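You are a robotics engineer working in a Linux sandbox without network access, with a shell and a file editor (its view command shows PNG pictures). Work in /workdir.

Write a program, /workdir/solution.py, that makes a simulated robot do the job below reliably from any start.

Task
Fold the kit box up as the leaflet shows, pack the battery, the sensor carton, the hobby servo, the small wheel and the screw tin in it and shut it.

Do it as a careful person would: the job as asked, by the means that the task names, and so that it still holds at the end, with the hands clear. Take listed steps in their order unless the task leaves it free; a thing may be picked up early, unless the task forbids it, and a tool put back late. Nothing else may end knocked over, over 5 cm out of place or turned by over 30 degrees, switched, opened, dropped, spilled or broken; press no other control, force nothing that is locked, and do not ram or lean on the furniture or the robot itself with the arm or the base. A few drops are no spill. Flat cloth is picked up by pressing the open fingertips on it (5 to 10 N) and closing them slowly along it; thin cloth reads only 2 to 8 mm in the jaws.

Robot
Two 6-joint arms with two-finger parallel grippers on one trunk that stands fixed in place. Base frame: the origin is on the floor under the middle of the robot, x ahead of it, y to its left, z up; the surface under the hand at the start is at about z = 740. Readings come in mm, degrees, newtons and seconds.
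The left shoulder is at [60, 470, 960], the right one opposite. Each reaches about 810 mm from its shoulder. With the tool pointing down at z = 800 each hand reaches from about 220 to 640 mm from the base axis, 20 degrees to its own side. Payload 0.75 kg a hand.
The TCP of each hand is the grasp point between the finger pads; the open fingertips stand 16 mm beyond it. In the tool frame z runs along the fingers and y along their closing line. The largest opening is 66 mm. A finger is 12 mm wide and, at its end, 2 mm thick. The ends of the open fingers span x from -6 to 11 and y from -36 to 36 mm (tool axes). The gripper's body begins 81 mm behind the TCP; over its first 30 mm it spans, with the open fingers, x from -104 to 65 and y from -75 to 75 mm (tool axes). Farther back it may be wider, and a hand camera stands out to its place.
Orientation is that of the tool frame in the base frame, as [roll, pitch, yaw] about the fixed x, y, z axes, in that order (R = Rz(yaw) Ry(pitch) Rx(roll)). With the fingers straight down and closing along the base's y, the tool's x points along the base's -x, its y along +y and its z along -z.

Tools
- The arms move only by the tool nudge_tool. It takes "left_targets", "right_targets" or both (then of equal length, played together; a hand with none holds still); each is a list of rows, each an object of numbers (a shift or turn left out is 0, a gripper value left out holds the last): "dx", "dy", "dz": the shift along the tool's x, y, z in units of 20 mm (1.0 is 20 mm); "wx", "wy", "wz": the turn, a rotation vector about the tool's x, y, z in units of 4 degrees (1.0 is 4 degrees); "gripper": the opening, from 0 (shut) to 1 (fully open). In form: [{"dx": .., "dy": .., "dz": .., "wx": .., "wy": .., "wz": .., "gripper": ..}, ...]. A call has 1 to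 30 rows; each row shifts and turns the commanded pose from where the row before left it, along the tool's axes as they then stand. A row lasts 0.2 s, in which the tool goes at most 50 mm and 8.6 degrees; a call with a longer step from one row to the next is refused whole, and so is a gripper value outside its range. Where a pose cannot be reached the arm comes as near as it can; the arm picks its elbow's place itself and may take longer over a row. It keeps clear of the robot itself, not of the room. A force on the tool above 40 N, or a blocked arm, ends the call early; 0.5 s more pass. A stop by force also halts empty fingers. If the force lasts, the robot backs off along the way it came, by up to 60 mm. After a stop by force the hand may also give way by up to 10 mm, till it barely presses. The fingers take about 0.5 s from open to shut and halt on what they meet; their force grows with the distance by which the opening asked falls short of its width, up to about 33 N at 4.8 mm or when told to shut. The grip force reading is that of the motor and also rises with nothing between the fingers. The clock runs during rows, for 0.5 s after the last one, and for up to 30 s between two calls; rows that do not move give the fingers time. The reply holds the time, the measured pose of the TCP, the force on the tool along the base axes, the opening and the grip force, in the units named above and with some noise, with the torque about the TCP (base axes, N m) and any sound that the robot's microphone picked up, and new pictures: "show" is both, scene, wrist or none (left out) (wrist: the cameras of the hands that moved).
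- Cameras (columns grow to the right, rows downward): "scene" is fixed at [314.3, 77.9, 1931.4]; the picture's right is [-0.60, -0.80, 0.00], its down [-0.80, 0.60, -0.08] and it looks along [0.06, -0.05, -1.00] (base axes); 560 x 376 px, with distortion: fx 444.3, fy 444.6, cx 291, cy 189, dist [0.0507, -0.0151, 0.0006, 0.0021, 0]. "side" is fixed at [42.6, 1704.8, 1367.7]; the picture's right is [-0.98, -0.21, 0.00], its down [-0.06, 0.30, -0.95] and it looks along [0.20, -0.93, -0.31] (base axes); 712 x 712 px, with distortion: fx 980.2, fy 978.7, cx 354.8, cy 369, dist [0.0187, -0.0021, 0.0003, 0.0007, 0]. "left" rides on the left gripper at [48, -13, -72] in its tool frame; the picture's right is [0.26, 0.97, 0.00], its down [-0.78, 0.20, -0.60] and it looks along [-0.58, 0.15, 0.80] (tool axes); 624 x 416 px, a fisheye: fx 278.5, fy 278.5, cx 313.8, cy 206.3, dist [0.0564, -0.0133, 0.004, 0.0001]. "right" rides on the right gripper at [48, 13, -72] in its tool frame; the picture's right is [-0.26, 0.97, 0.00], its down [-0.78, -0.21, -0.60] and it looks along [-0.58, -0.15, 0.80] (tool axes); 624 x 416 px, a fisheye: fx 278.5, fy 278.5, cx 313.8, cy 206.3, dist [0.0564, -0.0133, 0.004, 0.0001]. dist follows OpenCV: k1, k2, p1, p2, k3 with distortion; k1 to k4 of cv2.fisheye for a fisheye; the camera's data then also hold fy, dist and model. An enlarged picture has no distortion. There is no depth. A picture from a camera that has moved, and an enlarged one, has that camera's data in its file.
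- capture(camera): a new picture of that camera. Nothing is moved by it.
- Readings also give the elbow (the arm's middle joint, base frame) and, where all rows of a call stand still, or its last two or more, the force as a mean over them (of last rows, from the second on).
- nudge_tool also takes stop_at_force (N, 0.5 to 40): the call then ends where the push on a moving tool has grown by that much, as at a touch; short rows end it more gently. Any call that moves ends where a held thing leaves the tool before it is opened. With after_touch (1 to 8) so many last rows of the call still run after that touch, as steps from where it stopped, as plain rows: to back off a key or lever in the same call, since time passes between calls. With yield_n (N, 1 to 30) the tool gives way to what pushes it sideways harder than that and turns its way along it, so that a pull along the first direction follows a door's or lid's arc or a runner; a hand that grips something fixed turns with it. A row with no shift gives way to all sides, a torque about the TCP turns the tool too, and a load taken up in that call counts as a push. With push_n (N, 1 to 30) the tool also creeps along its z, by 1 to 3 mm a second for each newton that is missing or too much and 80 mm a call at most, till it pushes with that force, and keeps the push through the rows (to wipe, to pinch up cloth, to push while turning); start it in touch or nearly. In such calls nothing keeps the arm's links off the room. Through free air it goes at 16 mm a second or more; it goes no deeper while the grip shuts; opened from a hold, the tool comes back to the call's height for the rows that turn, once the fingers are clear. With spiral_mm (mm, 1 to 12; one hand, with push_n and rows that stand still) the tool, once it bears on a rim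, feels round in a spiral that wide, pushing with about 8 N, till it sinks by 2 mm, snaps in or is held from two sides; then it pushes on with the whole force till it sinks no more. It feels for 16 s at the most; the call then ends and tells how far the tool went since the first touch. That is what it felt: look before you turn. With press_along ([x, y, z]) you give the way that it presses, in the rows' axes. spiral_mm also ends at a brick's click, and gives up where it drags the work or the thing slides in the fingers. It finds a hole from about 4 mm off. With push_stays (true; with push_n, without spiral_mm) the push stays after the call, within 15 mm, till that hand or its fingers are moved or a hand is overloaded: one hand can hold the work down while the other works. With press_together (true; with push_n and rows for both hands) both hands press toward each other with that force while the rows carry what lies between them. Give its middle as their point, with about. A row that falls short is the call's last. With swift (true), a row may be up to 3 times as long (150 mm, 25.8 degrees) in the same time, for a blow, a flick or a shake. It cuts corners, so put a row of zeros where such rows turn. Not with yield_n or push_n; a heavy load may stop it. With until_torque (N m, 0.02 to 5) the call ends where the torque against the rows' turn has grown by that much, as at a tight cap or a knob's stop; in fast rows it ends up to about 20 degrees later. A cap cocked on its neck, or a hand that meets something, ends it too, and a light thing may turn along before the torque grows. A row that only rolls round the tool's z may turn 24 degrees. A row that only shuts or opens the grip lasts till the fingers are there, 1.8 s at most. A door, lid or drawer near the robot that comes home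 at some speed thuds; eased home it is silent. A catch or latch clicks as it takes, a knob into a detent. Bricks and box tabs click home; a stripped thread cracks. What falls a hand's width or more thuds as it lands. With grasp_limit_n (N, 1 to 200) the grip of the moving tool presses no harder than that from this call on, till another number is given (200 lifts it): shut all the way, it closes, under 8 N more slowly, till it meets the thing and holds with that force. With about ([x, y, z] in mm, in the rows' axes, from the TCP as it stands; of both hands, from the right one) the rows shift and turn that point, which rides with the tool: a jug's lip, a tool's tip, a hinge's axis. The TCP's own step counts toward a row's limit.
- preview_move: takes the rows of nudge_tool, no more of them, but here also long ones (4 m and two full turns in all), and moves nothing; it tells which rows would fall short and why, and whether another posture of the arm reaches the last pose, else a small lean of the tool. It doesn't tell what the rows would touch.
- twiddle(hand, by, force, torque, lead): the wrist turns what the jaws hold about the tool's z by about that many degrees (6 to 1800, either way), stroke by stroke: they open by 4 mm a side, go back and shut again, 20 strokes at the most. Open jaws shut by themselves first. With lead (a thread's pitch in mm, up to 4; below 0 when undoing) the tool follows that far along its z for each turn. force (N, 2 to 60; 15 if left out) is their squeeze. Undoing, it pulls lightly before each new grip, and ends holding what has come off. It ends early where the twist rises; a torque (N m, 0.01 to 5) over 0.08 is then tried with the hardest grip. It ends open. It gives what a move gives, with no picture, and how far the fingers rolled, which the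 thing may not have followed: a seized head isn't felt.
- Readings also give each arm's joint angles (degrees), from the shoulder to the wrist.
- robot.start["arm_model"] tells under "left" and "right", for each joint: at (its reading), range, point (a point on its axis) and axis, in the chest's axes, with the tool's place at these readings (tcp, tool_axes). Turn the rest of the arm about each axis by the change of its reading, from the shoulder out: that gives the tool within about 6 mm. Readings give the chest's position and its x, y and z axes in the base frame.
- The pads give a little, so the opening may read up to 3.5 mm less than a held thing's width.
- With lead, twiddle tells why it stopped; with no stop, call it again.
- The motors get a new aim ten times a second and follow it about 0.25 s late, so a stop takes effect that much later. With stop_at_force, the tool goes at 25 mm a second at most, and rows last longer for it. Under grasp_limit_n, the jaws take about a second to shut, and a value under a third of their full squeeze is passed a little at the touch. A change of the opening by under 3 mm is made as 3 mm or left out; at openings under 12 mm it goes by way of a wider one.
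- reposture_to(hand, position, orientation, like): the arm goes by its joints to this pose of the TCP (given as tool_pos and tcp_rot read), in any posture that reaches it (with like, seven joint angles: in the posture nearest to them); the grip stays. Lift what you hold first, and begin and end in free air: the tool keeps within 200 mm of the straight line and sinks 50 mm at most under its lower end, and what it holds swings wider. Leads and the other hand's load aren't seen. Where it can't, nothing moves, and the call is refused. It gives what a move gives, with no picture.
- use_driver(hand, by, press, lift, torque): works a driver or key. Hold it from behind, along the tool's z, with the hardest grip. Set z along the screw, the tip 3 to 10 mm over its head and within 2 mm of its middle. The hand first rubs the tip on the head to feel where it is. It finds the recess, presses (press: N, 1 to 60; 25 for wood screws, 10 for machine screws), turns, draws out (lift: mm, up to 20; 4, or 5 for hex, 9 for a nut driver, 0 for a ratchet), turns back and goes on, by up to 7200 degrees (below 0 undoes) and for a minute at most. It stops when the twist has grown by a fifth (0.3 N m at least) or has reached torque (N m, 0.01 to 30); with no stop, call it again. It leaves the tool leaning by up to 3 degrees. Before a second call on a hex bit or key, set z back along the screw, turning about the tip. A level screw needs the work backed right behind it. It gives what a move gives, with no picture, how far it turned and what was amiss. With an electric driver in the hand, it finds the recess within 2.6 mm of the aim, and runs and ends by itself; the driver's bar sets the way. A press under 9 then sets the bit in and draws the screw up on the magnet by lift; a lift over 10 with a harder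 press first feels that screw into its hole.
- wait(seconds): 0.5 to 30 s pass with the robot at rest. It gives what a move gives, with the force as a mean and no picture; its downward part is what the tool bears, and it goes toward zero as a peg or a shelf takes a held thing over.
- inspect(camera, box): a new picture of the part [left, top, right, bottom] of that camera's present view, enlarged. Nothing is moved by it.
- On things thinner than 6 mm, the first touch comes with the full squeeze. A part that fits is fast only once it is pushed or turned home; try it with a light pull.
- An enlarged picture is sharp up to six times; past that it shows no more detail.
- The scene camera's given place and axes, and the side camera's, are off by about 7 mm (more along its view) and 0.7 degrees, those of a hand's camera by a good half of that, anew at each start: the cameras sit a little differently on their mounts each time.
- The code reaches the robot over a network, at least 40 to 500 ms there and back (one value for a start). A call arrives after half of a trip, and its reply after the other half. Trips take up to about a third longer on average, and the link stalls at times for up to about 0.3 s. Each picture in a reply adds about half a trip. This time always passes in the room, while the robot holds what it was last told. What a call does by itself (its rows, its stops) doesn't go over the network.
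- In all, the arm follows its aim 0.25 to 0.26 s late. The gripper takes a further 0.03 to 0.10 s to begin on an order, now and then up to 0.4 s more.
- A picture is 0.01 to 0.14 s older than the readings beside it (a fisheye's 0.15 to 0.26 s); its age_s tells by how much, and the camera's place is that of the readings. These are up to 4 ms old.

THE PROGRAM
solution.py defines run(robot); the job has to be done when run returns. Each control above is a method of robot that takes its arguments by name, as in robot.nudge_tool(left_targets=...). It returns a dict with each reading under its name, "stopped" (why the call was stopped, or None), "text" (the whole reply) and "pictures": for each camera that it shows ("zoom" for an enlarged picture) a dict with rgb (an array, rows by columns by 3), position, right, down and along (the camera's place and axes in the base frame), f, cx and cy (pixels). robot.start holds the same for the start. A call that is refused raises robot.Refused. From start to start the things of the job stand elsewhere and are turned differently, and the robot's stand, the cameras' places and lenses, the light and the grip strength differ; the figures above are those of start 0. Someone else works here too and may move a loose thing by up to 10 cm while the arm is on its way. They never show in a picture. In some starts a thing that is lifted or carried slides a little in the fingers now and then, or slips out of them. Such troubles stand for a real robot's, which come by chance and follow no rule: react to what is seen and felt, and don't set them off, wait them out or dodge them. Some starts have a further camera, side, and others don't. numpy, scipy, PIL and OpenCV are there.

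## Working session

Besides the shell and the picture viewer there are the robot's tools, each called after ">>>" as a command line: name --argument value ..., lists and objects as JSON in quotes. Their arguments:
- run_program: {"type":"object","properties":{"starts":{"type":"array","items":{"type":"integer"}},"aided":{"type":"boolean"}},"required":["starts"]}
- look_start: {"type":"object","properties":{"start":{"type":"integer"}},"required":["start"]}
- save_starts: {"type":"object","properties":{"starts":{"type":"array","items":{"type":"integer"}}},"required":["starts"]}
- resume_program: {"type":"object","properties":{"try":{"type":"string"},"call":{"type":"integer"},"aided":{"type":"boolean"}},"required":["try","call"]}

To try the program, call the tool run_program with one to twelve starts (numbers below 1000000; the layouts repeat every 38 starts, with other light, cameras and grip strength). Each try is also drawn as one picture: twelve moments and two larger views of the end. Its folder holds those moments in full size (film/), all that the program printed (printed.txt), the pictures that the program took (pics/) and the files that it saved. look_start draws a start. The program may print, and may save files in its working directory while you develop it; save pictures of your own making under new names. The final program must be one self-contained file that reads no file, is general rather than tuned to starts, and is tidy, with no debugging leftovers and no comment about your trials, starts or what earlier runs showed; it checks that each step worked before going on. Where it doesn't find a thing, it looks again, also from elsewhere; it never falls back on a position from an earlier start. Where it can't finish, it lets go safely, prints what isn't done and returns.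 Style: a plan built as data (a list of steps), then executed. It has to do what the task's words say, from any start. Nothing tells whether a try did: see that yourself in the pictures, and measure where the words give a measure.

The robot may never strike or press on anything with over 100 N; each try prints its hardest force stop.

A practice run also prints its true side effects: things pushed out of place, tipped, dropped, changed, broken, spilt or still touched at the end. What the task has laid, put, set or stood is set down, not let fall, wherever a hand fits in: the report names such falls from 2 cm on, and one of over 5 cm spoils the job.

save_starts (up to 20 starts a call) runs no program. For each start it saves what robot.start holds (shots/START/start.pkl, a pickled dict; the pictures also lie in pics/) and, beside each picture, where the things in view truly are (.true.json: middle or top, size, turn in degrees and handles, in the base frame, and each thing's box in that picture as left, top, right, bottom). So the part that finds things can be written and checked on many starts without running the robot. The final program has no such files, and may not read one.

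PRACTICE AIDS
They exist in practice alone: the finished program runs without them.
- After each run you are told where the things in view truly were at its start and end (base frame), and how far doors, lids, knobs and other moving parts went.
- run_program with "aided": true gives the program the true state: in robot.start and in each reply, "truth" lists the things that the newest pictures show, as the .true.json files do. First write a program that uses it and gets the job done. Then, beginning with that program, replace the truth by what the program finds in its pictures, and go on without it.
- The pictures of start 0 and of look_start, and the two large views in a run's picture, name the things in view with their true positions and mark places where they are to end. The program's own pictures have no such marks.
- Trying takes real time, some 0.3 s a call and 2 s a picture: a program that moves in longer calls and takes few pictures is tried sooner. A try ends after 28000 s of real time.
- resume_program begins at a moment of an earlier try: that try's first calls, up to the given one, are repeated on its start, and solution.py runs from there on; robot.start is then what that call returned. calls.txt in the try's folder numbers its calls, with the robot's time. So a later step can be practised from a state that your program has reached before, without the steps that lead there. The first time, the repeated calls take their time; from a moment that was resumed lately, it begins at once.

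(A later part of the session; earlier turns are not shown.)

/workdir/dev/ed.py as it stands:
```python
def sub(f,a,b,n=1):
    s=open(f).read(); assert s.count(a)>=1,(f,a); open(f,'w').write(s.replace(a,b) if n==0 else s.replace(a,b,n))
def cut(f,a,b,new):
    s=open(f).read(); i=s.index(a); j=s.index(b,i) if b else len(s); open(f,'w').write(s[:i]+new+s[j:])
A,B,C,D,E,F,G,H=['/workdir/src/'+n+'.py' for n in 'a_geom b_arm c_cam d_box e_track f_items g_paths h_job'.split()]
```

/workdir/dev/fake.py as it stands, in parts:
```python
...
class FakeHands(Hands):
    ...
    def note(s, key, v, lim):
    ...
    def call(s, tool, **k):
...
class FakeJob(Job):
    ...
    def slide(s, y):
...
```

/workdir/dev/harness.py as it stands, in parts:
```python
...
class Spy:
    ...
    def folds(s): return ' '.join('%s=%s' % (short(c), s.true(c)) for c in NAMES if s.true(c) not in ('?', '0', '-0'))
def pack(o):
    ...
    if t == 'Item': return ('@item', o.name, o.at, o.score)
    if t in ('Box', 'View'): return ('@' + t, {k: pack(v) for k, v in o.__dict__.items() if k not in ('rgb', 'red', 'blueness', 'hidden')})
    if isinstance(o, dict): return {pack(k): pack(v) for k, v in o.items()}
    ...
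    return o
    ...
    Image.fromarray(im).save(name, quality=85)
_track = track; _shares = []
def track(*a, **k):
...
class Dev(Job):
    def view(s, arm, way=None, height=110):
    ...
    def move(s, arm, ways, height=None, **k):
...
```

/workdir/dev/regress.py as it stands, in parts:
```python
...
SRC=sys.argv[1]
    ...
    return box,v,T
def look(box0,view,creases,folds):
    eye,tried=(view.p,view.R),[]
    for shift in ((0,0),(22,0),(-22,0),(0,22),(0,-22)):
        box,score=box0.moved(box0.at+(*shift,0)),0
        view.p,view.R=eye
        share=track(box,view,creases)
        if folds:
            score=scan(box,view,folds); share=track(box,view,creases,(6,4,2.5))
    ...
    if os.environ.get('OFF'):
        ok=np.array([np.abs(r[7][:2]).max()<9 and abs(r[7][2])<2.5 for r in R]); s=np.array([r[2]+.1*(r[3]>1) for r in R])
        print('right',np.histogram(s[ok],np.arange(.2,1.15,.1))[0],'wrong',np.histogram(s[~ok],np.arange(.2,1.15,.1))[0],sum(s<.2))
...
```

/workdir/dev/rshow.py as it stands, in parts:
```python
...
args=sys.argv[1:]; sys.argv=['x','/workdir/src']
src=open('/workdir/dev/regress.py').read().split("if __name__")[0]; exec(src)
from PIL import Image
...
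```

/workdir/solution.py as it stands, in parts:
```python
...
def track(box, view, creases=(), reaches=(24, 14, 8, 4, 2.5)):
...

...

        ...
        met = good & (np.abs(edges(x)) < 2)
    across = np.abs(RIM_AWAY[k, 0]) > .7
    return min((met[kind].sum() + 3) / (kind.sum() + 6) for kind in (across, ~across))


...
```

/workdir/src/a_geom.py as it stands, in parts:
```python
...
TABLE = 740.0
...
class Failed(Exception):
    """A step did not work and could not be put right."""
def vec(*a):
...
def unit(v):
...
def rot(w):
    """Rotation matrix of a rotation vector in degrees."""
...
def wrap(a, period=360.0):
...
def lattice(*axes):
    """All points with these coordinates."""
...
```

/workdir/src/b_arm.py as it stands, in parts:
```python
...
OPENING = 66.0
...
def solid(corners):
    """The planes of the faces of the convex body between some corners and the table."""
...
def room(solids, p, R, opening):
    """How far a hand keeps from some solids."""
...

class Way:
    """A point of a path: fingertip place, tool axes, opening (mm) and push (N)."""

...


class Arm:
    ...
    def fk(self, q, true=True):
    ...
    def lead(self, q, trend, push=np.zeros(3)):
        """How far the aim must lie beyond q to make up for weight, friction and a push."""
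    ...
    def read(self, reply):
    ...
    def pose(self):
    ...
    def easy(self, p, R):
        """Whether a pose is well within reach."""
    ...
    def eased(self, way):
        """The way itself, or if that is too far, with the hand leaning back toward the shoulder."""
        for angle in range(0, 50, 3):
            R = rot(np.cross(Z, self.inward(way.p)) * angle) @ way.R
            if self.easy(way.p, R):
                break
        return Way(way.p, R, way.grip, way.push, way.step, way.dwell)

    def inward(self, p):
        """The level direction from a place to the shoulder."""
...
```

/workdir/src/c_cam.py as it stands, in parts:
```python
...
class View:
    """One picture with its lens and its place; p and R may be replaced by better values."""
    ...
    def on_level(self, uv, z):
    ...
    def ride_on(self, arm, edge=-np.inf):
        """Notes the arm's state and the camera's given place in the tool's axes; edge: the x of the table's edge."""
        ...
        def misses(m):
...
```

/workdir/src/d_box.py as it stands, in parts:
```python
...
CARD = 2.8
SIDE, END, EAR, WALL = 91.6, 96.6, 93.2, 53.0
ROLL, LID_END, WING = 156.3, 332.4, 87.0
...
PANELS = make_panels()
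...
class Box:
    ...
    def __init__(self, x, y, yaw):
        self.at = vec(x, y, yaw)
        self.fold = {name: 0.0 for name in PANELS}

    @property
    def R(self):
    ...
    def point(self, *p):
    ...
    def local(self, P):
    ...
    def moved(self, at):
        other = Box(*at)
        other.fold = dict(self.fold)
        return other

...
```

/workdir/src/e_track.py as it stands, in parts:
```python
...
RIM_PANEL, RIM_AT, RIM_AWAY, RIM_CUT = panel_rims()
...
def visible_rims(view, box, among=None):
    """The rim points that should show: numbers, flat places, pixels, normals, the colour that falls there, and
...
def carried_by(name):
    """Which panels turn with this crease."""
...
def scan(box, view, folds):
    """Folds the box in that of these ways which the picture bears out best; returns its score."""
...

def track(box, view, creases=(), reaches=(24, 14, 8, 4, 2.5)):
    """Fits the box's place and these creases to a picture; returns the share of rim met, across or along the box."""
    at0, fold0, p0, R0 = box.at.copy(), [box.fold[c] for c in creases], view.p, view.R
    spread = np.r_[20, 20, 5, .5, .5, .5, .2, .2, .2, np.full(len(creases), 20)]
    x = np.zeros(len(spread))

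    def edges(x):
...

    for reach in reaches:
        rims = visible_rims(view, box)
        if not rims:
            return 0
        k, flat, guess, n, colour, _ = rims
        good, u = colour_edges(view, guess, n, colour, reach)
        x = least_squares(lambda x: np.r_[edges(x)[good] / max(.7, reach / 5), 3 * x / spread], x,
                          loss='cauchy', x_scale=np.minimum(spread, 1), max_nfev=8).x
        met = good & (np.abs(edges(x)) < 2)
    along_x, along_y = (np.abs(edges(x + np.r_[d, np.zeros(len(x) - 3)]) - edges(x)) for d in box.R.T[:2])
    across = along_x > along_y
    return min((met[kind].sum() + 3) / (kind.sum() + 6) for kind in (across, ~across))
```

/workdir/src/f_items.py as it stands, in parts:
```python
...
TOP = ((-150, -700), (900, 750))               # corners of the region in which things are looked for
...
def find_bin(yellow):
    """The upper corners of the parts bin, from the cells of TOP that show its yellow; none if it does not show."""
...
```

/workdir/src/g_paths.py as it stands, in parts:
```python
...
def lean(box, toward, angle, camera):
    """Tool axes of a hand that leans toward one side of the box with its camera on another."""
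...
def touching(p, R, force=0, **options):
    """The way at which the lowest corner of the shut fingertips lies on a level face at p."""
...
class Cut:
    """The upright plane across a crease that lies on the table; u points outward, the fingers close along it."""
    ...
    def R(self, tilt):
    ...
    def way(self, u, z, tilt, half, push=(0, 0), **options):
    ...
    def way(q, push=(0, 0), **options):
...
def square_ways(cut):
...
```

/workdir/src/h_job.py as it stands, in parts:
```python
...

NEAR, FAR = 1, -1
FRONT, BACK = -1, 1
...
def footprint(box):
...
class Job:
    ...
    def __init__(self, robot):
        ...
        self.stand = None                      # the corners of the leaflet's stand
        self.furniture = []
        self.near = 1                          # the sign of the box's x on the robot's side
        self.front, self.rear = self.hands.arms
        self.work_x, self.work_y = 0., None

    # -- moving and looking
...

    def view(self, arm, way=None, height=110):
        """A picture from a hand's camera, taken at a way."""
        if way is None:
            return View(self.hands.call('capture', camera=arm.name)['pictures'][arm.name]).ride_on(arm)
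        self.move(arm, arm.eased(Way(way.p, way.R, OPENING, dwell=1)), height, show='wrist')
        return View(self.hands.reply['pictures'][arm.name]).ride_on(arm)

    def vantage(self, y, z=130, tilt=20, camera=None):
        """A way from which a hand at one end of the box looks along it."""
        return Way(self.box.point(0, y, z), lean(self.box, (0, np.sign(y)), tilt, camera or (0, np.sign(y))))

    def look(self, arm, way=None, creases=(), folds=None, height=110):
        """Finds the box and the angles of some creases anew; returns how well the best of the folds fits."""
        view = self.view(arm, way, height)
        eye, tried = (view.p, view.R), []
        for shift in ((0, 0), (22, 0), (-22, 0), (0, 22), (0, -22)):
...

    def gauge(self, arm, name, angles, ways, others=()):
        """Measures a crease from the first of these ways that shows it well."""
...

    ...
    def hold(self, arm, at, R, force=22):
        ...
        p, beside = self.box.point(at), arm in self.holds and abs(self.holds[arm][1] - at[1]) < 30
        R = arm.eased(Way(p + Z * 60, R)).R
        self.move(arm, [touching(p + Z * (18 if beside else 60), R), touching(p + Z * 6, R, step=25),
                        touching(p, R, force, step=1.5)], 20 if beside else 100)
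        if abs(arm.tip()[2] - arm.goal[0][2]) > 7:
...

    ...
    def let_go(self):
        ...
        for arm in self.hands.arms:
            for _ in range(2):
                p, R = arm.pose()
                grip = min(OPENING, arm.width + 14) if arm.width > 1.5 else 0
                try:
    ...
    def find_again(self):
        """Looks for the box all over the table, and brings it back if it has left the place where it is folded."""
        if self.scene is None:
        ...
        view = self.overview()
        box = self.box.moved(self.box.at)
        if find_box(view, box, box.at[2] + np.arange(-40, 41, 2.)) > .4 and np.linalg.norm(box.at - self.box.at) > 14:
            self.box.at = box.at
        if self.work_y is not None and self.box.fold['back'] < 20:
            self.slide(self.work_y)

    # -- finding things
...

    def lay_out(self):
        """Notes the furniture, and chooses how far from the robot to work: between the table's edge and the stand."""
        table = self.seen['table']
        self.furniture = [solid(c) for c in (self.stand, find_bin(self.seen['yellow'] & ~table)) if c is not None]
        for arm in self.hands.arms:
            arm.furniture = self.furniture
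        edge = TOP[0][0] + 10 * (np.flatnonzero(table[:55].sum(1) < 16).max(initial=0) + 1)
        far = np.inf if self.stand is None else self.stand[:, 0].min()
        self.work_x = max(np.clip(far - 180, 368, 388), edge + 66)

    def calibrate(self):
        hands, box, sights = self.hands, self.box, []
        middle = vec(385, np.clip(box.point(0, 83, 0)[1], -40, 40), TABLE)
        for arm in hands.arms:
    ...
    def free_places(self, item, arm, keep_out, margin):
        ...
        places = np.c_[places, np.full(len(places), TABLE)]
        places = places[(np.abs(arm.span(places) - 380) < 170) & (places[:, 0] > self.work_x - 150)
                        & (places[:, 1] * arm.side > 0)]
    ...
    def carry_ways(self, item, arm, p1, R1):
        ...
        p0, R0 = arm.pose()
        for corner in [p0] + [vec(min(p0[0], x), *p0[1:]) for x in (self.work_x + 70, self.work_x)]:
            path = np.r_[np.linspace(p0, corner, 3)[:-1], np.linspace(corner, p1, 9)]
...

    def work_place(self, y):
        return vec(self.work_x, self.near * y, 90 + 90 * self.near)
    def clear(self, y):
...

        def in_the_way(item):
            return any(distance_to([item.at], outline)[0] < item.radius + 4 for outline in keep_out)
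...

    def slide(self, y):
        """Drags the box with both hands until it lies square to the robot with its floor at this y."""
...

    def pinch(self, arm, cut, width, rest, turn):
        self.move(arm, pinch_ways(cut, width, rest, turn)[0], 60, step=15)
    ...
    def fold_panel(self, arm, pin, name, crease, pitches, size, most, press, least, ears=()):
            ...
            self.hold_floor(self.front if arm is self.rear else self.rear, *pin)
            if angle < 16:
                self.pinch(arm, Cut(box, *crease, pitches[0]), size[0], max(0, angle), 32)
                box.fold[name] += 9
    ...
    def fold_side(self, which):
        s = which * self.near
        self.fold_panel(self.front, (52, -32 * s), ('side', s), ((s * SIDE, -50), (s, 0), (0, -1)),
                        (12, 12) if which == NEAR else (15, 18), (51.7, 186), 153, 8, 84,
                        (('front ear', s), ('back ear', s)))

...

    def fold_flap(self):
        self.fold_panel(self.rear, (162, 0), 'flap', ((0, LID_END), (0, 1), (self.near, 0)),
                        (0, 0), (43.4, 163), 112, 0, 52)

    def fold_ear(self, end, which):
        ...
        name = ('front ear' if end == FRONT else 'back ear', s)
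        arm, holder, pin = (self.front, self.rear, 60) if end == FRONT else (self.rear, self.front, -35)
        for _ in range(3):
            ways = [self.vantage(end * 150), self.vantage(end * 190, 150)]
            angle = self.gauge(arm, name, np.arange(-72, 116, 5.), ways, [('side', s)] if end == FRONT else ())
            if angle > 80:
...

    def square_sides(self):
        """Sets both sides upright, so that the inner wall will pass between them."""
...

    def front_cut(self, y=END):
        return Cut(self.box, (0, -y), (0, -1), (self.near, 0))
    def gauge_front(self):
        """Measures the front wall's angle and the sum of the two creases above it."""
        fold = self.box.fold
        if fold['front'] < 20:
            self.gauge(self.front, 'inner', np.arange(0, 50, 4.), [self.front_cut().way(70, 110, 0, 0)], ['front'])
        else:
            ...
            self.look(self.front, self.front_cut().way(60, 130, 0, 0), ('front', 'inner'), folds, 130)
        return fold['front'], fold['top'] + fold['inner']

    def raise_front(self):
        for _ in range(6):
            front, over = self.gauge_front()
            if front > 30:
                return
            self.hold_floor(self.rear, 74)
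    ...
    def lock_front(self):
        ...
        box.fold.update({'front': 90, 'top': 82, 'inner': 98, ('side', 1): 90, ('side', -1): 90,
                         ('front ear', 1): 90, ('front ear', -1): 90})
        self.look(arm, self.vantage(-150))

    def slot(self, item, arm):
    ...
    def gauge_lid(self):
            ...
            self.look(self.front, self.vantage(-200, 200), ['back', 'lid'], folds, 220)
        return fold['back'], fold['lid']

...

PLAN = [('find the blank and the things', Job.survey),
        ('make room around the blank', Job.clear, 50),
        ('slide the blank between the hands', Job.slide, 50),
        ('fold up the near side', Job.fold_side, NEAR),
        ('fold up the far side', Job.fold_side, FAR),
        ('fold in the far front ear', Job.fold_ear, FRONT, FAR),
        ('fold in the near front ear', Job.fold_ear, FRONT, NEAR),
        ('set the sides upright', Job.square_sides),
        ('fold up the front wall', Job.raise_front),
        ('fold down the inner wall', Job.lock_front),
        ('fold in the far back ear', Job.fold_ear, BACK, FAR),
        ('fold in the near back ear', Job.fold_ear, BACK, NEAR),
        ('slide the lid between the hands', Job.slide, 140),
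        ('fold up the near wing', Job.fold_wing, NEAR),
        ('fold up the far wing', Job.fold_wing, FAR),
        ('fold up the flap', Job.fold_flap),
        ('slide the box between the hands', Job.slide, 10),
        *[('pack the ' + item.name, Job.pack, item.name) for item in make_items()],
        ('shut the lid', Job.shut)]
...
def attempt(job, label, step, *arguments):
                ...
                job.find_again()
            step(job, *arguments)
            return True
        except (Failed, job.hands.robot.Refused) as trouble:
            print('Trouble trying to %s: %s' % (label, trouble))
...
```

```bash
cd /workdir && python3 - <<'E'
exec(open('/workdir/dev/ed.py').read())
sub(E,"""    along_x, along_y = (np.abs(edges(x + np.r_[d, np.zeros(len(x) - 3)]) - edges(x)) for d in box.R.T[:2])
    across = along_x > along_y
""","""    across = np.abs(RIM_AWAY[k, 0]) > .7
""")
sub(E,"""def track(box, view, creases=(), reaches=(24, 14, 8, 4, 2.5)):
    \"\"\"Fits the box's place and these creases to a picture; returns the share of rim met, across or along the box.\"\"\"
""","""def track(box, view, creases=(), reaches=(24, 14, 8, 4, 2.5)):
    \"\"\"Fits the box's place and these creases to a picture; returns the share of rim met, across and along the box.\"\"\"
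    sure = ~np.any([carried_by(name) & (name not in creases) for name in (None, *box.loose)], 0)
""")
sub(E,"        rims = visible_rims(view, box)\n        if not rims:\n            return 0\n","        rims = visible_rims(view, box, sure)\n        if not rims:\n            return np.zeros(2)\n")
sub(E,"""    return min((met[kind].sum() + 3) / (kind.sum() + 6) for kind in (across, ~across))
""","""    return vec(*[(met[kind].sum() + 3) / (kind.sum() + 6) for kind in (across, ~across)])


def locate(expected, view, creases=(), folds=None):
    \"\"\"Tracks the box from where it should be, and from round about if it is not plainly there.

    Returns the box, the share of its rim that was met, and the score of the best of the folds.\"\"\"
    eye, tried = (view.p, view.R), []

    def start_from(at, handicap):
        box, score = expected.moved(at), 0
        view.p, view.R = eye
        shares = track(box, view, creases)
        if folds:
            score = scan(box, view, folds)
            shares = track(box, view, creases, (6, 4, 2.5))
        tried.append((shares.sum() - handicap, box, shares.min(), score))
        return max(tried, key=lambda t: t[0])[1:]

    box, share, score = start_from(expected.at, 0)
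    if share < .65 or np.linalg.norm((box.at - expected.at) * (1, 1, 5)) > 12:
        for shift in (X, -X, Y, -Y):
            box, share, score = start_from(expected.at + 24 * shift, .08)
        at, pivot = box.at, view.on_level(view.c, TABLE)[0, :2]
        for turn in (4, -4, 8, -8):
            box, share, score = start_from(vec(*pivot + rot(Z * turn)[:2, :2] @ (at[:2] - pivot), at[2] + turn), .08)
    return box, share, score
""")
sub(D,"""        self.fold = {name: 0.0 for name in PANELS}
""","""        self.fold = {name: 0.0 for name in PANELS}
        self.loose = ()                        # creases that are being worked on, and may stand at any angle
""")
sub(D,"        other.fold = dict(self.fold)\n","        other.fold, other.loose = dict(self.fold), self.loose\n")
s=open('/workdir/dev/regress.py').read()
a=s.index('def look('); b=s.index('EDGE=')
s=s[:a]+"""def look(box0,view,creases,folds):
    global CNT; CNT=0
    box,share,score=locate(box0,view,creases,folds); return share,score,box,CNT//(1+bool(folds))
_track=track
def track(*a):
    global CNT; CNT+=1; return _track(*a)
"""+s[b:]
s=s.replace("r[2]+.1*(r[3]>1)","r[2]")
open('/workdir/dev/regress.py','w').write(s)
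E
export OMP_NUM_THREADS=1; python3 dev/regress.py src tmp/r2.pkl '071_start18' 071_start36 '069_start20' '068*' 071_start27; OFF=35 python3 dev/regress.py src tmp/r3.pkl '071_start18' 071_start36 '069_start20'
```

```text
242 looks 117.40268969535828 s; mean share 0.792 share<.65: 25
068_start0 199 0.55/9 s0  [-1.7 -3.5 -0.5]
068_start0 217 0.54/9 s112 back=85(88) lid=88(?) [-1.4 -7.3 -0.7]
069_start20 136 0.78/1 s1 Rw=108(97) [-1.3 -4.  -0.2]
071_start18 115 0.80/1 s4 Rw=95(96) [-5.6  2.8  1. ]
071_start18 127 0.69/9 s31 Lw=56(56) [-21.2   1.9   2.7]
071_start18 283 0.51/9 s100 back=88(88) lid=89(?) [-4.   4.7 -0.1]
071_start27 24 0.93/1 s0  [-27.7   0.8   4.5]
071_start36 141 0.78/1 s4 Lw=96(99) [ 1.1 -1.7 -0.8]
071_start36 142 0.77/1 s56 Lw=107(99) [-0.9 -2.1 -0.5]
071_start36 201 0.52/9 s0  [ 2.1 -1.2 -0.6]
071_start36 204 0.56/9 s0  [ 1.9 -1.3 -0.5]
071_start36 237 0.54/9 s0  [ 1.9 -3.1 -0.9]
183 looks 264.75592947006226 s; mean share 0.783 share<.65: 22
right [ 0  0  0  9 21 51 63 20  0] wrong [0 0 1 0 4 9 4 0 0] 1
069_start20 111 0.84/9 s0  [16.4 -3.8 -3.6]
069_start20 130 0.76/1 s38 Rw=25(24) [-32.5   5.    4. ]
069_start20 137 0.84/9 s65 Rw=102(97) [ 18.3 -10.3  -3.6]
069_start20 216 0.70/9 s0  [29.7 -1.6  4.6]
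069_start20 219 0.71/9 s0  [-10.8  -3.5  -2.4]
069_start20 228 0.81/9 s78 back=0(?) [-16.3  -3.6   2. ]
071_start18 101 0.86/9 s38 Rw=-1(0) [27.9 -8.2 -5. ]
071_start18 131 0.79/9 s35 Lw=102(102) [-26.6   3.6   3.5]
071_start18 202 0.77/9 s0  [-4.6 24.   0.2]
071_start18 222 0.78/9 s0  [-26.8   4.3   3.7]
071_start18 265 0.79/9 s58 back=0(?) [-16.2   2.3   1.8]
071_start36 125 0.78/9 s0  [13.8 -4.   1.8]
071_start36 147 0.70/9 s38 Rw=17(15) [19.4 -6.1  1.4]
071_start36 161 0.77/9 s36 Rw=100(100) [25.7  1.2  3.7]
```

```bash
cd /workdir && OFF=35 python3 dev/rshow.py 069_start20:111 069_start20:216 069_start20:228 071_start18:101 071_start18:202 071_start18:222 | cut -c1-250
```

```text
('069_start20', 111, np.float64(0.8378378378378378), 9, 0, False, [], array([16.4, -3.8, -3.6])) [406.6  83.  177.1] [404.4  53.2 177.4]
('069_start20', 216, np.float64(0.7028985507246377), 9, 0, False, [], array([29.7, -1.6,  4.6])) [419.7  -4.9 187.6] [419.7  14.4 183.6]
('069_start20', 228, np.float64(0.8080357142857143), 9, np.float64(77.5), True, [('back', np.float64(0.3755212408017243), '?')], array([-16.3,  -3.6,   2. ])) [371.7 -17.3 181.4] [373.7  12.4 181. ]
('071_start18', 101, np.float64(0.8551724137931035), 9, np.float64(38.0), True, [('Rw', np.float64(-0.7049871081615879), '0')], array([27.9, -8.2, -5. ])) [422.  120.9 171.6] [421.9 119.8 175. ]
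('071_start18', 202, np.float64(0.7715736040609137), 9, 0, False, [], array([-4.6, 24. ,  0.2])) [375.1  39.2 174.6] [393.4  31.  178.2]
('071_start18', 222, np.float64(0.7837837837837838), 9, 0, False, [], array([-26.8,   4.3,   3.7])) [369.7  34.3 181.9] [371.2  11.3 181.7]
```

View /workdir/tmp/a.png

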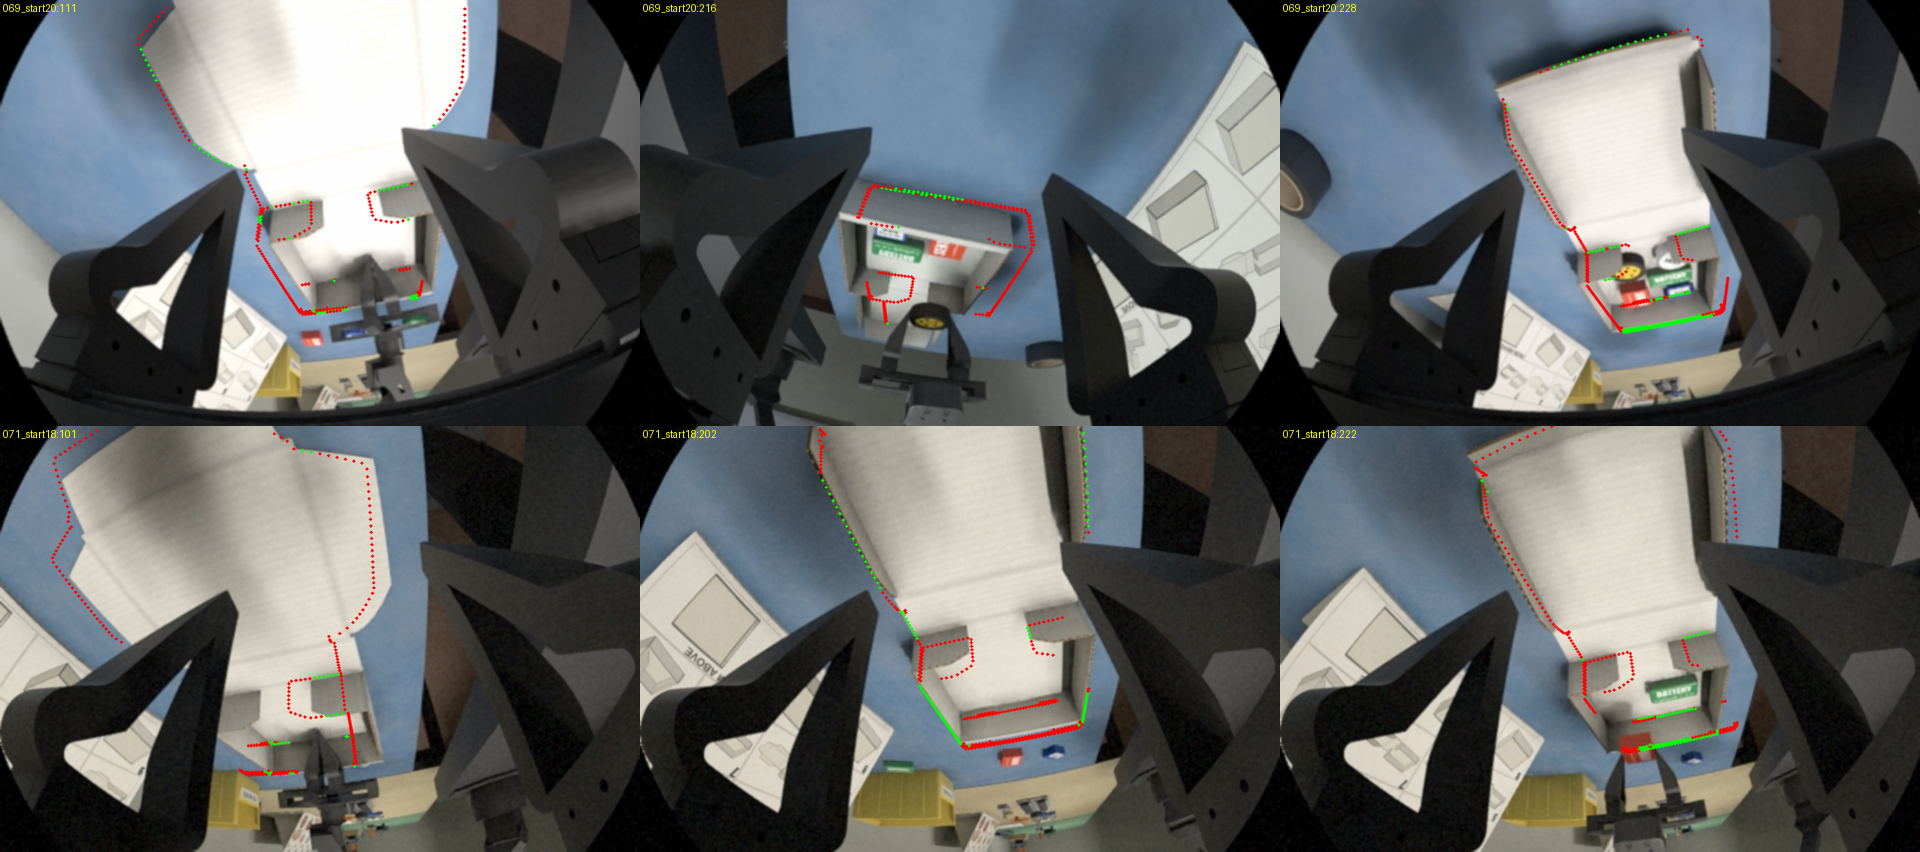

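```bash
cd /workdir && python3 - <<'E'
exec(open('/workdir/dev/ed.py').read())
sub(E,"""        x = least_squares(lambda x: np.r_[edges(x)[good] / max(.7, reach / 5), 3 * x / spread], x,
                          loss='cauchy', x_scale=np.minimum(spread, 1), max_nfev=8).x
""","""        for _ in range(2):
            x = settle(lambda x: edges(x)[good] / max(.7, reach / 5), x, spread / 3)
""")
sub(E,"""def track(box""","""def settle(misses, x, spread):
    \"\"\"One step of a fit that is not led astray by wild misses, and that expects x to be 0 give or take spread.\"\"\"
    r, step = misses(x), np.zeros(len(x))
    J = np.column_stack([misses(x + d) - r for d in .01 * np.eye(len(x))]) / .01
    for _ in range(12):
        weighted = J.T / (1 + (r + J @ step) ** 2)
        step = -np.linalg.solve(weighted @ J + np.diag(spread ** -2.), weighted @ r + x / spread ** 2)
    return x + step


def track(box""")
E
export OMP_NUM_THREADS=1; python3 dev/regress.py src tmp/r2.pkl '071_start18' 071_start36 '069_start20' '068*' 071_start27; OFF=35 python3 dev/regress.py src tmp/r3.pkl '071_start18' 071_start36 '069_start20'
```

```text
242 looks 85.38172626495361 s; mean share 0.782 share<.65: 27
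068_start0 199 0.55/9 s0  [ 0.3 -3.2 -0.4]
069_start20 136 0.80/1 s1 Rw=108(97) [-1.3 -3.9 -0.2]
069_start20 246 0.55/9 s128 back=89(89) lid=85(?) [ 0.2 -3.9 -0.8]
071_start18 132 0.84/1 s30 flap=9(0) [-2.3  3.6 -0.6]
071_start18 137 0.45/9 s31 flap=24(17) [-3.4  2.4 -0.3]
071_start18 283 0.51/9 s100 back=87(88) lid=89(?) [-4.2  4.4 -0.1]
071_start27 46 0.88/1 s28 Rs=94(94) Rfe=-48(-40) Rbe=-36(-40) [-0.4 -1.3 -0.5]
071_start36 97 0.56/9 s0  [ 1.3 -2.2 -0.6]
071_start36 141 0.75/1 s2 Lw=96(99) [ 1.2 -1.9 -0.7]
071_start36 201 0.53/9 s0  [ 2.  -1.6 -0.5]
071_start36 237 0.54/9 s0  [ 1.9 -3.1 -0.9]
183 looks 170.79322004318237 s; mean share 0.767 share<.65: 26
right [ 0  0  1  8 31 60 59 19  0] wrong [1 0 1 1 0 0 1 0 0] 1
```

```bash
cd /workdir
python3 - <<'E'
exec(open('/workdir/dev/ed.py').read())
sub(H,"NEAR, FAR = 1, -1","NEAR, MIDDLE, FAR = 1, 0, -1")
sub(H,"        self.work_x, self.work_y = 0., None\n","        self.edge = -np.inf                    # the x of the table's edge\n        self.window = {}                       # the range of x in which each side of the box can be worked on\n")
cut(H,"    def view(self, arm","    def vantage(",'''    def view(self, arm, way=None, height=110):
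        """A picture from a hand's camera, taken at a way."""
        if way is None:
            reply = self.hands.call('capture', camera=arm.name)
        else:
            self.move(arm, arm.eased(Way(way.p, way.R, OPENING, dwell=1)), height, show='wrist')
            reply = self.hands.reply
        return View(reply['pictures'][arm.name]).ride_on(arm, self.edge)

''')
cut(H,"        view = self.view(arm, way, height)\n        eye, tried","    def gauge(self",'''        box, share, score = locate(self.box, self.view(arm, way, height), creases, folds)
        if share < .42:
            raise Failed('the box is not where it was')
        self.box.at, self.box.fold = box.at, box.fold
        return score

''')
sub(H,"touching(p, R, force, step=1.5)], 20 if beside else 100)","touching(p, R, force, step=1.5)], 20 if beside else 100, grasp_limit_n=200)")
sub(H,'''        """Looks for the box all over the table, and brings it back if it has left the place where it is folded."""''','''        """Looks for the box all over the table."""''')
sub(H,"""        if self.work_y is not None and self.box.fold['back'] < 20:
            self.slide(self.work_y)
""","")
cut(H,"    def lay_out(self)","    def calibrate(self)",'''    def lay_out(self):
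        """Notes the furniture, and where a hand fits between the box and the robot's body or the stand."""
        table = self.seen['table']
        self.furniture = [solid(c) for c in (self.stand, find_bin(self.seen['yellow'] & ~table)) if c is not None]
        for arm in self.hands.arms:
            arm.furniture = self.furniture
        self.edge = TOP[0][0] + 10 * (np.flatnonzero(table[:55].sum(1) < 16).max(initial=0) + 1)
        stand = np.inf if self.stand is None else self.stand[:, 0].min()
        for which, body, apart in ((NEAR, 388, 135), (MIDDLE, 355, 135), (FAR, 345, 166)):
            least = max(body, self.edge + 56)
            self.window[which] = least, max(least + 22, min(410, stand - apart))

''')
sub(H,"(places[:, 0] > self.work_x - 150)","(places[:, 0] > 240)")
sub(H,"for x in (self.work_x + 70, self.work_x)]","for x in self.box.at[0] + vec(70, 0)]")
cut(H,"    def work_place(self","        def in_the_way",'''    def work_place(self, y, which):
        return vec(self.window[which][1] - 12, self.near * y, 90 + 90 * self.near)

    def clear(self):
        """Moves the things that lie where the blank and the fingers will pass."""
        sweep = between(self.box, self.work_place(50, FAR), 4)
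        places = [self.box.moved(self.work_place(50, which)) for which in (FAR, NEAR)]
        keep_out = [np.vstack([footprint(box) for box in sweep]),
                    np.vstack([box.point(np.c_[WORK_ROOM, np.zeros(len(WORK_ROOM))]) for box in places])]

''')
cut(H,"    def slide(self","    def pinch(self",'''    def slide(self, y, which, focus):
        """Drags the box square to the robot and its floor to this y, with room for a hand at one side of the focus."""
        box, goal, (least, most) = self.box, self.work_place(y, which), self.window[which]

        def lies_well():
            return (least < box.point(0, focus, 0)[0] < most and abs(box.at[1] - goal[1]) < 20
                    and abs(wrap(goal[2] - box.at[2])) < 6)

        if lies_well():
            return
        for _ in range(5):
            self.look(self.rear, self.vantage(250, 150, 10))
            if lies_well():
                return
            self.holds.clear()
            self.hold_floor(self.front, -180 if box.fold['front'] < 20 else -35, force=10)
            self.hold(self.rear, (0, 285, CARD), lean(box, (0, 1), 8, (0, 1)), 10)
            rows = 2 + int(np.linalg.norm(vec(*(goal - box.at)[:2], 4 * wrap(goal[2] - box.at[2]))) / 9)
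            sweep, paths = between(box, goal, rows), {}
            for arm in self.hands.arms:
                p, R = arm.goal
                P = [b.point(box.local(p)) for b in sweep]
                along = unit(P[-1] - P[0])
                force = 10.5 + 3.5 * along @ arm.inward(p)
                paths[arm] = [arm.eased(Way(a, b.R @ box.R.T @ R, push=force * (.45 * along - Z))) for a, b in zip(P, sweep)]
                paths[arm][-1].dwell = 2
                paths[arm].append(Way(P[-1], paths[arm][-1].R, push=-force * Z, dwell=1))
            box.at = goal.copy()
            self.hands.move(paths)
        raise Failed('the box does not follow the hands')

''')
sub(H,"""        box = self.box
        for _ in range(8):
            cut = Cut(box, *crease, pitches[0])""","""        box, pinched = self.box, False
        for _ in range(8):
            cut = Cut(box, *crease, pitches[0])""")
sub(H,"""            if angle < 16:
                self.pinch(arm""","""            pinched = angle < (16 if pinched else 28)
            if pinched:
                self.pinch(arm""")
sub(H,"""        s = which * self.near
        self.fold_panel(self.front,""","""        s = which * self.near
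        self.box.loose = [('side', s)]
        self.slide(50, which, -50)
        self.fold_panel(self.front,""")
sub(H,"""        s = which * self.near
        self.fold_panel(self.rear,""","""        s = which * self.near
        self.box.loose = [('wing', s)]
        self.slide(140, which, 282)
        self.fold_panel(self.rear,""")
sub(H,"""    def fold_flap(self):
""","""    def fold_flap(self):
        self.box.loose = ['flap']
        self.slide(140, MIDDLE, LID_END)
""")
sub(H,"""else (self.rear, self.front, -35)
""","""else (self.rear, self.front, -35)
        box.loose = [name]
        self.slide(50, which, end * 120)
""")
cut(H,"    def square_sides(self","    def front_cut(",'''    def square_sides(self, y=-55, ears=(('front ear', 1), ('front ear', -1))):
        """Sets both sides upright, so that the inner wall will pass between them."""
        sides, height = (('side', 1), ('side', -1)), 75 if self.box.fold['front'] < 20 else 130
        for _ in range(3):
            self.look(self.front, self.vantage(-150), (*sides, *ears), height=130)
            leaning = [s for _, s in sides if self.box.fold['side', s] < 87]
            if not leaning:
                return
            self.hold_floor(self.rear, y + 110)
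            for s in leaning:
                self.move(self.front, square_ways(Cut(self.box, (s * SIDE, y), (s, 0), (0, -1), 15)), height, step=20)
                self.box.fold['side', s] = 90

''')
sub(H,"""        fold = self.box.fold
        if fold['front'] < 20:
            self.gauge(""","""        self.box.loose = ['front']
        if self.box.fold['front'] < 20:
            self.gauge(""")
sub(H,"        return fold['front'], fold['top'] + fold['inner']","        fold = self.box.fold\n        return fold['front'], fold['top'] + fold['inner']")
sub(H,"""        front, over = self.gauge_front()
        self.hold_floor(self.rear, 74)
        cut =""","""        if box.fold['top'] + box.fold['inner'] > 55:
            self.square_sides(-25, ())
        front, over = self.gauge_front()
        self.hold_floor(self.rear, 74)
        cut =""")
sub(H,"""('front ear', -1): 90})
""","""('front ear', -1): 90})
        box.loose = []
""")
sub(H,"""        fold = self.box.fold
        if fold['back'] < 25:""","""        if self.box.fold['back'] < 25:""")
sub(H,"        return fold['back'], fold['lid']","        return self.box.fold['back'], self.box.fold['lid']")
cut(H,"PLAN = [","        *[('pack the",'''PLAN = [('find the blank and the things', Job.survey),
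        ('make room around the blank', Job.clear),
        ('fold up the far side', Job.fold_side, FAR),
        ('fold up the near side', Job.fold_side, NEAR),
        ('fold in the near front ear', Job.fold_ear, FRONT, NEAR),
        ('fold in the far front ear', Job.fold_ear, FRONT, FAR),
        ('set the sides upright', Job.square_sides),
        ('fold up the front wall', Job.raise_front),
        ('fold down the inner wall', Job.lock_front),
        ('fold in the far back ear', Job.fold_ear, BACK, FAR),
        ('fold in the near back ear', Job.fold_ear, BACK, NEAR),
        ('fold up the near wing', Job.fold_wing, NEAR),
        ('fold up the far wing', Job.fold_wing, FAR),
        ('fold up the flap', Job.fold_flap),
        ('slide the box between the hands', Job.slide, 10, MIDDLE, 0),
''')
sub(H,"""            step(job, *arguments)
""","""            step(job, *arguments)
            job.box.loose = []
""")
sub(D,"self.loose = ()  ","self.loose = []  ")
hp='/workdir/dev/harness.py'
cut(hp,"_track = track;","_seen = ",'''_track = track; _locate = locate; _shares = []
def track(*a, **k):
    _shares.append(0); return _track(*a, **k)
def locate(b, view, *a):
    eye = view.p, view.R; r = _locate(b, view, *a); _shares[-1] = r[1]; view.p, view.R = eye; return r
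''')
sub(hp,"'red', 'blueness', 'hidden')","'red', 'blueness', 'hidden', 'void')")
E
cat dev/fake.py; cat dev/fakeall.sh; cat dev/sum.py
```

```text
# kinematic check of the whole plan on the 38 layouts: reach, joint limits, gaps between the hands, hands vs items
exec(open('/workdir/dev/off.py').read())
for f in sorted(glob.glob('/workdir/src/[g-h]_*.py')): exec(open(f).read())
src = open('/workdir/dev/fold2.py').read(); exec(src[:src.index('class Cut')])
import traceback
def links(arm, q):
    p, R, P, A = arm.chain(q); return np.vstack([P[2] + np.outer(np.linspace(0, 1, 8), P[4] - P[2])]), p, R
class FakeHands(Hands):
    def __init__(s, robot): super().__init__(robot); s.worst = {}; s.tag = ''; s.t = 0; s.job = None
    def note(s, key, v, lim):
        if v < lim:
            k = (s.tag, key); s.worst[k] = min(s.worst.get(k, 1e9), v)
            if os.environ.get('V'): print('   ', s.tag, key, int(v), *[(a.name[0], s.job.box.local(a.tip()).astype(int), (a.pose()[1][:, 0] @ s.job.box.R).round(1)) for a in s.arms])
    def call(s, tool, **k):
        s.t += k.get('seconds', 0) + .5
    def swing(s, arm, p, R, like):
        q = arm.ik(p, R, like)
        if q is None or not arm.allowed(q): raise Failed('swing')
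        arm.q = q; arm.goal = p, R; arm.push = np.zeros(3); s.t += 3
    def play(s, tracks, **k):
        n = max(map(len, tracks.values())); s.t += n * .2 + .9 * np.ceil(n / 30)
        for i in range(n):
            for arm, tr in tracks.items():
                arm.q, arm.grip, arm.push = tr[min(i, len(tr) - 1)]; arm.width = arm.grip
                if arm.grip == 0 and s.job.gripped.get(arm): arm.width = s.job.gripped[arm]
                elif arm.grip and i == n - 1: s.job.gripped.pop(arm, None)
                s.note(arm.name + ' q5', arm.q[4], 12); s.note(arm.name + ' q3', arm.q[2], 18); s.note('room', room(arm.furniture, *arm.pose(), arm.grip), 10)
            if i % 2 and i < n - 1: continue
            (fa, pa, Ra), (fb, pb, Rb) = links(s.left, s.left.q), links(s.right, s.right.q)
            if np.linalg.norm(pa - pb) < 450:
                A = hand_points(s.left, pa, Ra, s.left.width); B = hand_points(s.right, pb, Rb, s.right.width)
                s.note('gap', min(hand_gap(s.left, pa, Ra, s.left.width, B), hand_gap(s.right, pb, Rb, s.right.width, A), hand_gap(s.left, pa, Ra, 0, fb, False) - 25, hand_gap(s.right, pb, Rb, 0, fa, False) - 25), 15)
            for arm in tracks:
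                p, R = arm.pose()
                if p[2] < TABLE + 26:
                    for it in s.job.items.values():
                        if it.name not in s.tag and 'room' not in s.tag and 'pack' not in s.tag and 'shut' not in s.tag: s.note('item ' + it.name, min(np.linalg.norm((p + e * R[:, 1] * arm.width / 2 - it.at)[:2]) for e in (1, -1)) - it.radius, 10)
class FakeJob(Job):
    def __init__(s, robot, T):
        super().__init__(robot); s.hands = FakeHands(robot); s.hands.job = s; s.T = T; s.gripped = {}; s.log = []
    def view(s, arm, way=None, height=110):
        if way is not None: s.move(arm, arm.eased(Way(way.p, way.R, OPENING, dwell=1)), height)
    def look(s, arm, way=None, creases=(), folds=None, height=110):
        s.view(arm, way, height); return 20
    def survey(s):
        b = s.T['kit box']; s.box.at = vec(*b['centre'][:2], b['yaw'])
        s.near = 1 if cosd(s.box.at[2]) < 0 else -1; s.front, s.rear = s.hands.arms[::s.near]
        v = View(s.hands.robot.start['pictures']['scene']); pl = Plan(v, *TOP, 10., 0); s.stand = find_stand(v)
        t = pl.maps['table'] > .6; y = pl.maps['yellow'] > .6; e = np.flatnonzero(t[:55].sum(1) < 16).max() + 1
        if find_bin(y) is None: y[74:90, 118:130] = True
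        t[:e] = False; t[e:e + 42, 8:-12] = ~y[e:e + 42, 8:-12]; s.seen = {'table': t, 'yellow': y}; s.lay_out(); s.log.append('x %d edge %d' % (s.work_x, e * 10 - 150))
        for n, it in s.items.items():
            t = s.T[n]; it.at = vec(*t['centre'][:2], t['yaw'] + 90 * (n == 'hobby servo')); it.find = lambda *a, it=it: (it.at.copy(), 1.)
        s.hands.move({arm: arm.route(Way(vec(300, arm.side * 380, 990), aim(-Z, -X), OPENING), 150) for arm in s.hands.arms})
    def free_places(s, item, arm, *k):
        p = super().free_places(item, arm, *k); s.log.append('%s %s->%s' % (item.name.split()[-1], item.at[:2].astype(int), p[0, :2].astype(int))); return p
    def rake(s, item, arm):
        s.log.append('RAKE'); super().rake(item, arm); s.log.append('%s' % item.at[:2].astype(int))
    def slide(s, y):
        super().slide(y); e = os.environ.get('E')
        if e: s.box.at = s.box.at + eval(e)
    def move(s, arm, ways, height=None, **k):
        if k.get('grasp_limit_n') == 25: s.gripped[arm] = s.cur.width - 1
        if k.get('grasp_limit_n') == 200: s.gripped[arm] = 8
        if isinstance(ways, list) and any(abs(w.push[2] + 27) < .1 for w in ways) and 'inner' in s.hands.tag: s.hands.clicks += 2
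        super().move(arm, ways, height, **k)
    def grasp(s, item): s.cur = item; return super().grasp(item)
class R_: Refused = KeyError
for i in ([int(a) for a in sys.argv[1:]] or range(38)):
    r = R_(); r.start = pickle.load(open(f'/workdir/shots/{i}/start.pkl', 'rb')); job = FakeJob(r, util.truth(i)); times = []
    try:
        for label, step, *args in PLAN:
            job.hands.tag = label; t = job.hands.t; getattr(job, step.__name__)(*args); times.append(int(job.hands.t - t))
    except Failed as e: print(i, 'FAILED', label, e, [l.lineno for l in traceback.extract_tb(e.__traceback__)])
    print(i, '%ds' % job.hands.t, '; '.join(job.log), '||', '; '.join('%s: %s %.0f' % (*k, v) for k, v in job.hands.worst.items()), flush=True)
    if len(sys.argv) == 2: print(times)
cd /workdir; (python3 dev/fake.py $(seq 0 2 37) > tmp/f0.txt & python3 dev/fake.py $(seq 1 2 37) > tmp/f1.txt; wait); grep -h FAILED tmp/f[01].txt | cut -c1-200; cat tmp/f[01].txt | grep -v FAILED | sed 's/.*|| //' | tr ';' '\n' | sed 's/^ //' | sort | uniq -c; echo moves $(cat tmp/f[01].txt | grep -o -- '->' | wc -l)
import sys, re, glob, os, numpy as np
runs = sys.argv[1:]
for r in runs:
    for d in sorted(glob.glob('/workdir/runs/%s*' % r)):
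        L = open(d + '/out.txt').read().splitlines(); out = []; cur = None; errs = []
        for l in L:
            m = re.search(r'err \[(.*?)\]', l)
            if m: errs.append([float(x) for x in m[1].split()])
        med = np.median(errs, 0) if errs else 0
        for l in L:
            m = re.match(r'(\d+) == (\d+) .* t=(\d+)', l)
            if m: cur = ['%s@%s:' % (m[2], m[1])]; out.append(cur); step = int(m[2]); continue
            if cur is None: continue
            if ' look ' in l:
                m = re.search(r'err \[(.*?)\]', l)
                if m:
                    e = np.array([float(x) for x in m[1].split()]) - med
                    if np.abs(e[:2]).max() > 5.5 or abs(e[2]) > 2: cur.append('ERR%s' % e.round().astype(int))
                sh = float(re.search(r'share (\S+)/', l)[1])
                if sh < .55: cur.append('SHARE%.2f' % sh)
                f = re.findall(r'(\w+)=(-?\d+)\((-?\d+|\?)\)', l)
                if f and step not in (7,):
                    n, a, t = f[0]; cur.append(a if t == '?' or abs(int(a) - int(t)) < 5 else '%s(%s!)' % (a, t))
                    if step in (8, 9, 22) and len(f) > 1: cur[-1] += '/%s' % f[1][1]
                elif step in (2, 12, 16): cur.append('.')
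            elif ' miss ' in l:
                e = np.array([float(x) for x in re.search(r'miss \[(.*?)\]', l)[1].split()])
                if np.abs(e).max() > 10.5: cur.append('miss%s' % e.round().astype(int))
            elif 'TROUBLE' in l or 'GAVE' in l or 'CRASH' in l or 'REFUSED' in l or 'Error' in l: cur.append('<<%s>>' % re.sub(r' \(the readings.*| \[.[a-z].*', '', l.replace('TROUBLE ', ''))[:110])
            elif '!!' in l: cur.append(re.sub(r"[{}']", '', l.split('!!')[1])[:60].replace('heard: click, click', 'cc'))
            elif 'RAKE' in l: cur.append('rake')
            elif 'DONE' in l: cur.append(l.split(' ', 1)[1])
        print(os.path.basename(d), ' '.join(' '.join(c) for c in out if len(c) > 1).replace('[ ', '[').replace('  ', ' '))
```

```bash
cd /workdir && python3 - <<'E'
exec(open('/workdir/dev/ed.py').read())
f='/workdir/dev/fake.py'
sub(f,"'x %d edge %d' % (s.work_x, e * 10 - 150)","'x %d %d edge %d' % (s.window[FAR][1] - 12, s.window[NEAR][1] - 12, e * 10 - 150)")
sub(f,"""    def slide(s, y):
        super().slide(y); e = os.environ.get('E')
        if e: s.box.at = s.box.at + eval(e)""","""    def slide(s, y, which, focus):
        was = s.box.at.copy(); super().slide(y, which, focus); e = os.environ.get('E')
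        if np.any(was != s.box.at):
            s.log.append('S')
            if e: d = vec(*eval(e)); p = s.box.point(0, focus, 0); s.box.at = s.box.at + d; s.box.at[0] += p[0] + d[0] - s.box.point(0, focus, 0)[0]""")
sub(f,"        if k.get('grasp_limit_n') == 200: s","        if k.get('grasp_limit_n') == 200 and height == 130: s")
sub(f,"job.hands.t; getattr","job.hands.t; job.box.loose = []; getattr")
sub(f,"s.note('room',","s.note('body', s.body(arm), 3); s.note('room',")
sub(f,"    def call(s, tool","""    def body(s, arm):
        p, R = arm.fk(arm.q + arm.lead(arm.q, np.zeros(6), arm.push), False); P = p + lattice((-38, 28), (-75, 75), (-88, -120)) @ R.T; low = P[:, 2].min()
        return P[:, 0].min() - 175 + 16 * (low > 838) if low < 870 else 99
    def call(s, tool""")
f='/workdir/dev/sum.py'
sub(f,"step not in (7,)","step not in (6,)"); sub(f,"step in (8, 9, 22)","step in (7, 8, 20)"); sub(f,"elif step in (2, 12, 16): cur","elif step < 15: cur")
E
bash dev/fakeall.sh; cut -c1-200 tmp/f1.txt | sed -n '1p;8p;14p'
```

```text
     37 fold down the inner wall: gap 10
      1 fold down the inner wall: gap 11
      1 fold up the far side: body -21
      1 fold up the far side: body -3
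      2 fold up the far side: body -30
      1 fold up the far side: body 2
     38 fold up the far side: gap 13
     38 fold up the far wing: gap 14
      1 make room around the blank: body 1
      1 make room around the blank: body 2
      1 pack the battery: body -0
      1 pack the hobby servo: body -1
      1 pack the hobby servo: body -4
      1 pack the hobby servo: body 0
moves 57
1 860s x 374 398 edge 210; tin [ 546 -292]->[ 560 -310]; S; S; S; S; S; S; S; RAKE; carton [578 318]->[480 320]; [480 320] || fold up the far side: gap 13; fold down the inner wall: gap 10; fold up th
15 866s x 356 398 edge 190; wheel [ 255 -309]->[ 250 -370]; S; S; S; S; S; S; S; RAKE; tin [ 597 -202]->[ 570 -280]; [ 570 -280] || fold up the far side: gap 13; fold down the inner wall: gap 10; fold
27 747s x 406 406 edge 340; servo [390 314]->[380 340]; S; S; S; RAKE; carton [642 329]->[590 330]; [590 330] || fold up the far side: gap 13; fold down the inner wall: gap 11; fold up the far wing: g
```

```bash
cd /workdir && python3 - <<'E'
exec(open('/workdir/dev/ed.py').read())
sub(B,"""class Way:""","""BODY = solid(lattice((-300, 175), (-700, 700), (836,)))      # the part of the robot's trunk that a hand may come near


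class Way:""")
sub(B,"        self.furniture = []\n","        self.furniture = [BODY]\n")
sub(B,"""        \"\"\"The way itself, or if that is too far, with the hand leaning back toward the shoulder.\"\"\"
        for angle in range(0, 50, 3):
            R = rot(np.cross(Z, self.inward(way.p)) * angle) @ way.R
            if self.easy(way.p, R):
                break
""","""        \"\"\"The way itself, or with the hand leaning: toward the shoulder if it is far, off the trunk if it is near.\"\"\"
        axis = Y if way.p[0] < 330 and self.easy(way.p, way.R) else np.cross(Z, self.inward(way.p))
        for angle in range(0, 50, 3):
            R = rot(axis * angle) @ way.R
            if self.easy(way.p, R) and room([BODY], way.p, R, way.grip or 0) > 12:
                break
""")
sub(H,"self.furniture = [solid(c) for c in (self.stand, find_bin(self.seen['yellow'] & ~table)) if c is not None]",
 "corners = self.stand, find_bin(self.seen['yellow'] & ~table)\n        self.furniture = [BODY] + [solid(c) for c in corners if c is not None]")
sub(H,"        self.furniture = []\n","        self.furniture = [BODY]\n")
sub(H,"R = arm.eased(Way(p + Z * 60, R)).R","R = arm.eased(Way(p, arm.eased(Way(p + Z * 60, R)).R)).R")
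sub(H," & (places[:, 0] > 240)\n                        & "," & ")
sub('/workdir/dev/fake.py',"room(arm.furniture, *arm.pose(), arm.grip)","room(arm.furniture[1:], *arm.pose(), arm.grip)")
E
bash dev/fakeall.sh; cat tmp/f[01].txt | grep -c RAKE
```

```text
12 FAILED pack the hobby servo the left arm cannot reach [ -9. 552. 850.] [78, 609, 236, 45, 71, 54, 267, 152]
     37 fold down the inner wall: gap 10
      1 fold down the inner wall: gap 11
      1 fold up the far side: body 0
      1 fold up the far side: body 1
     38 fold up the far side: gap 13
     38 fold up the far wing: gap 14
moves 62
19
```

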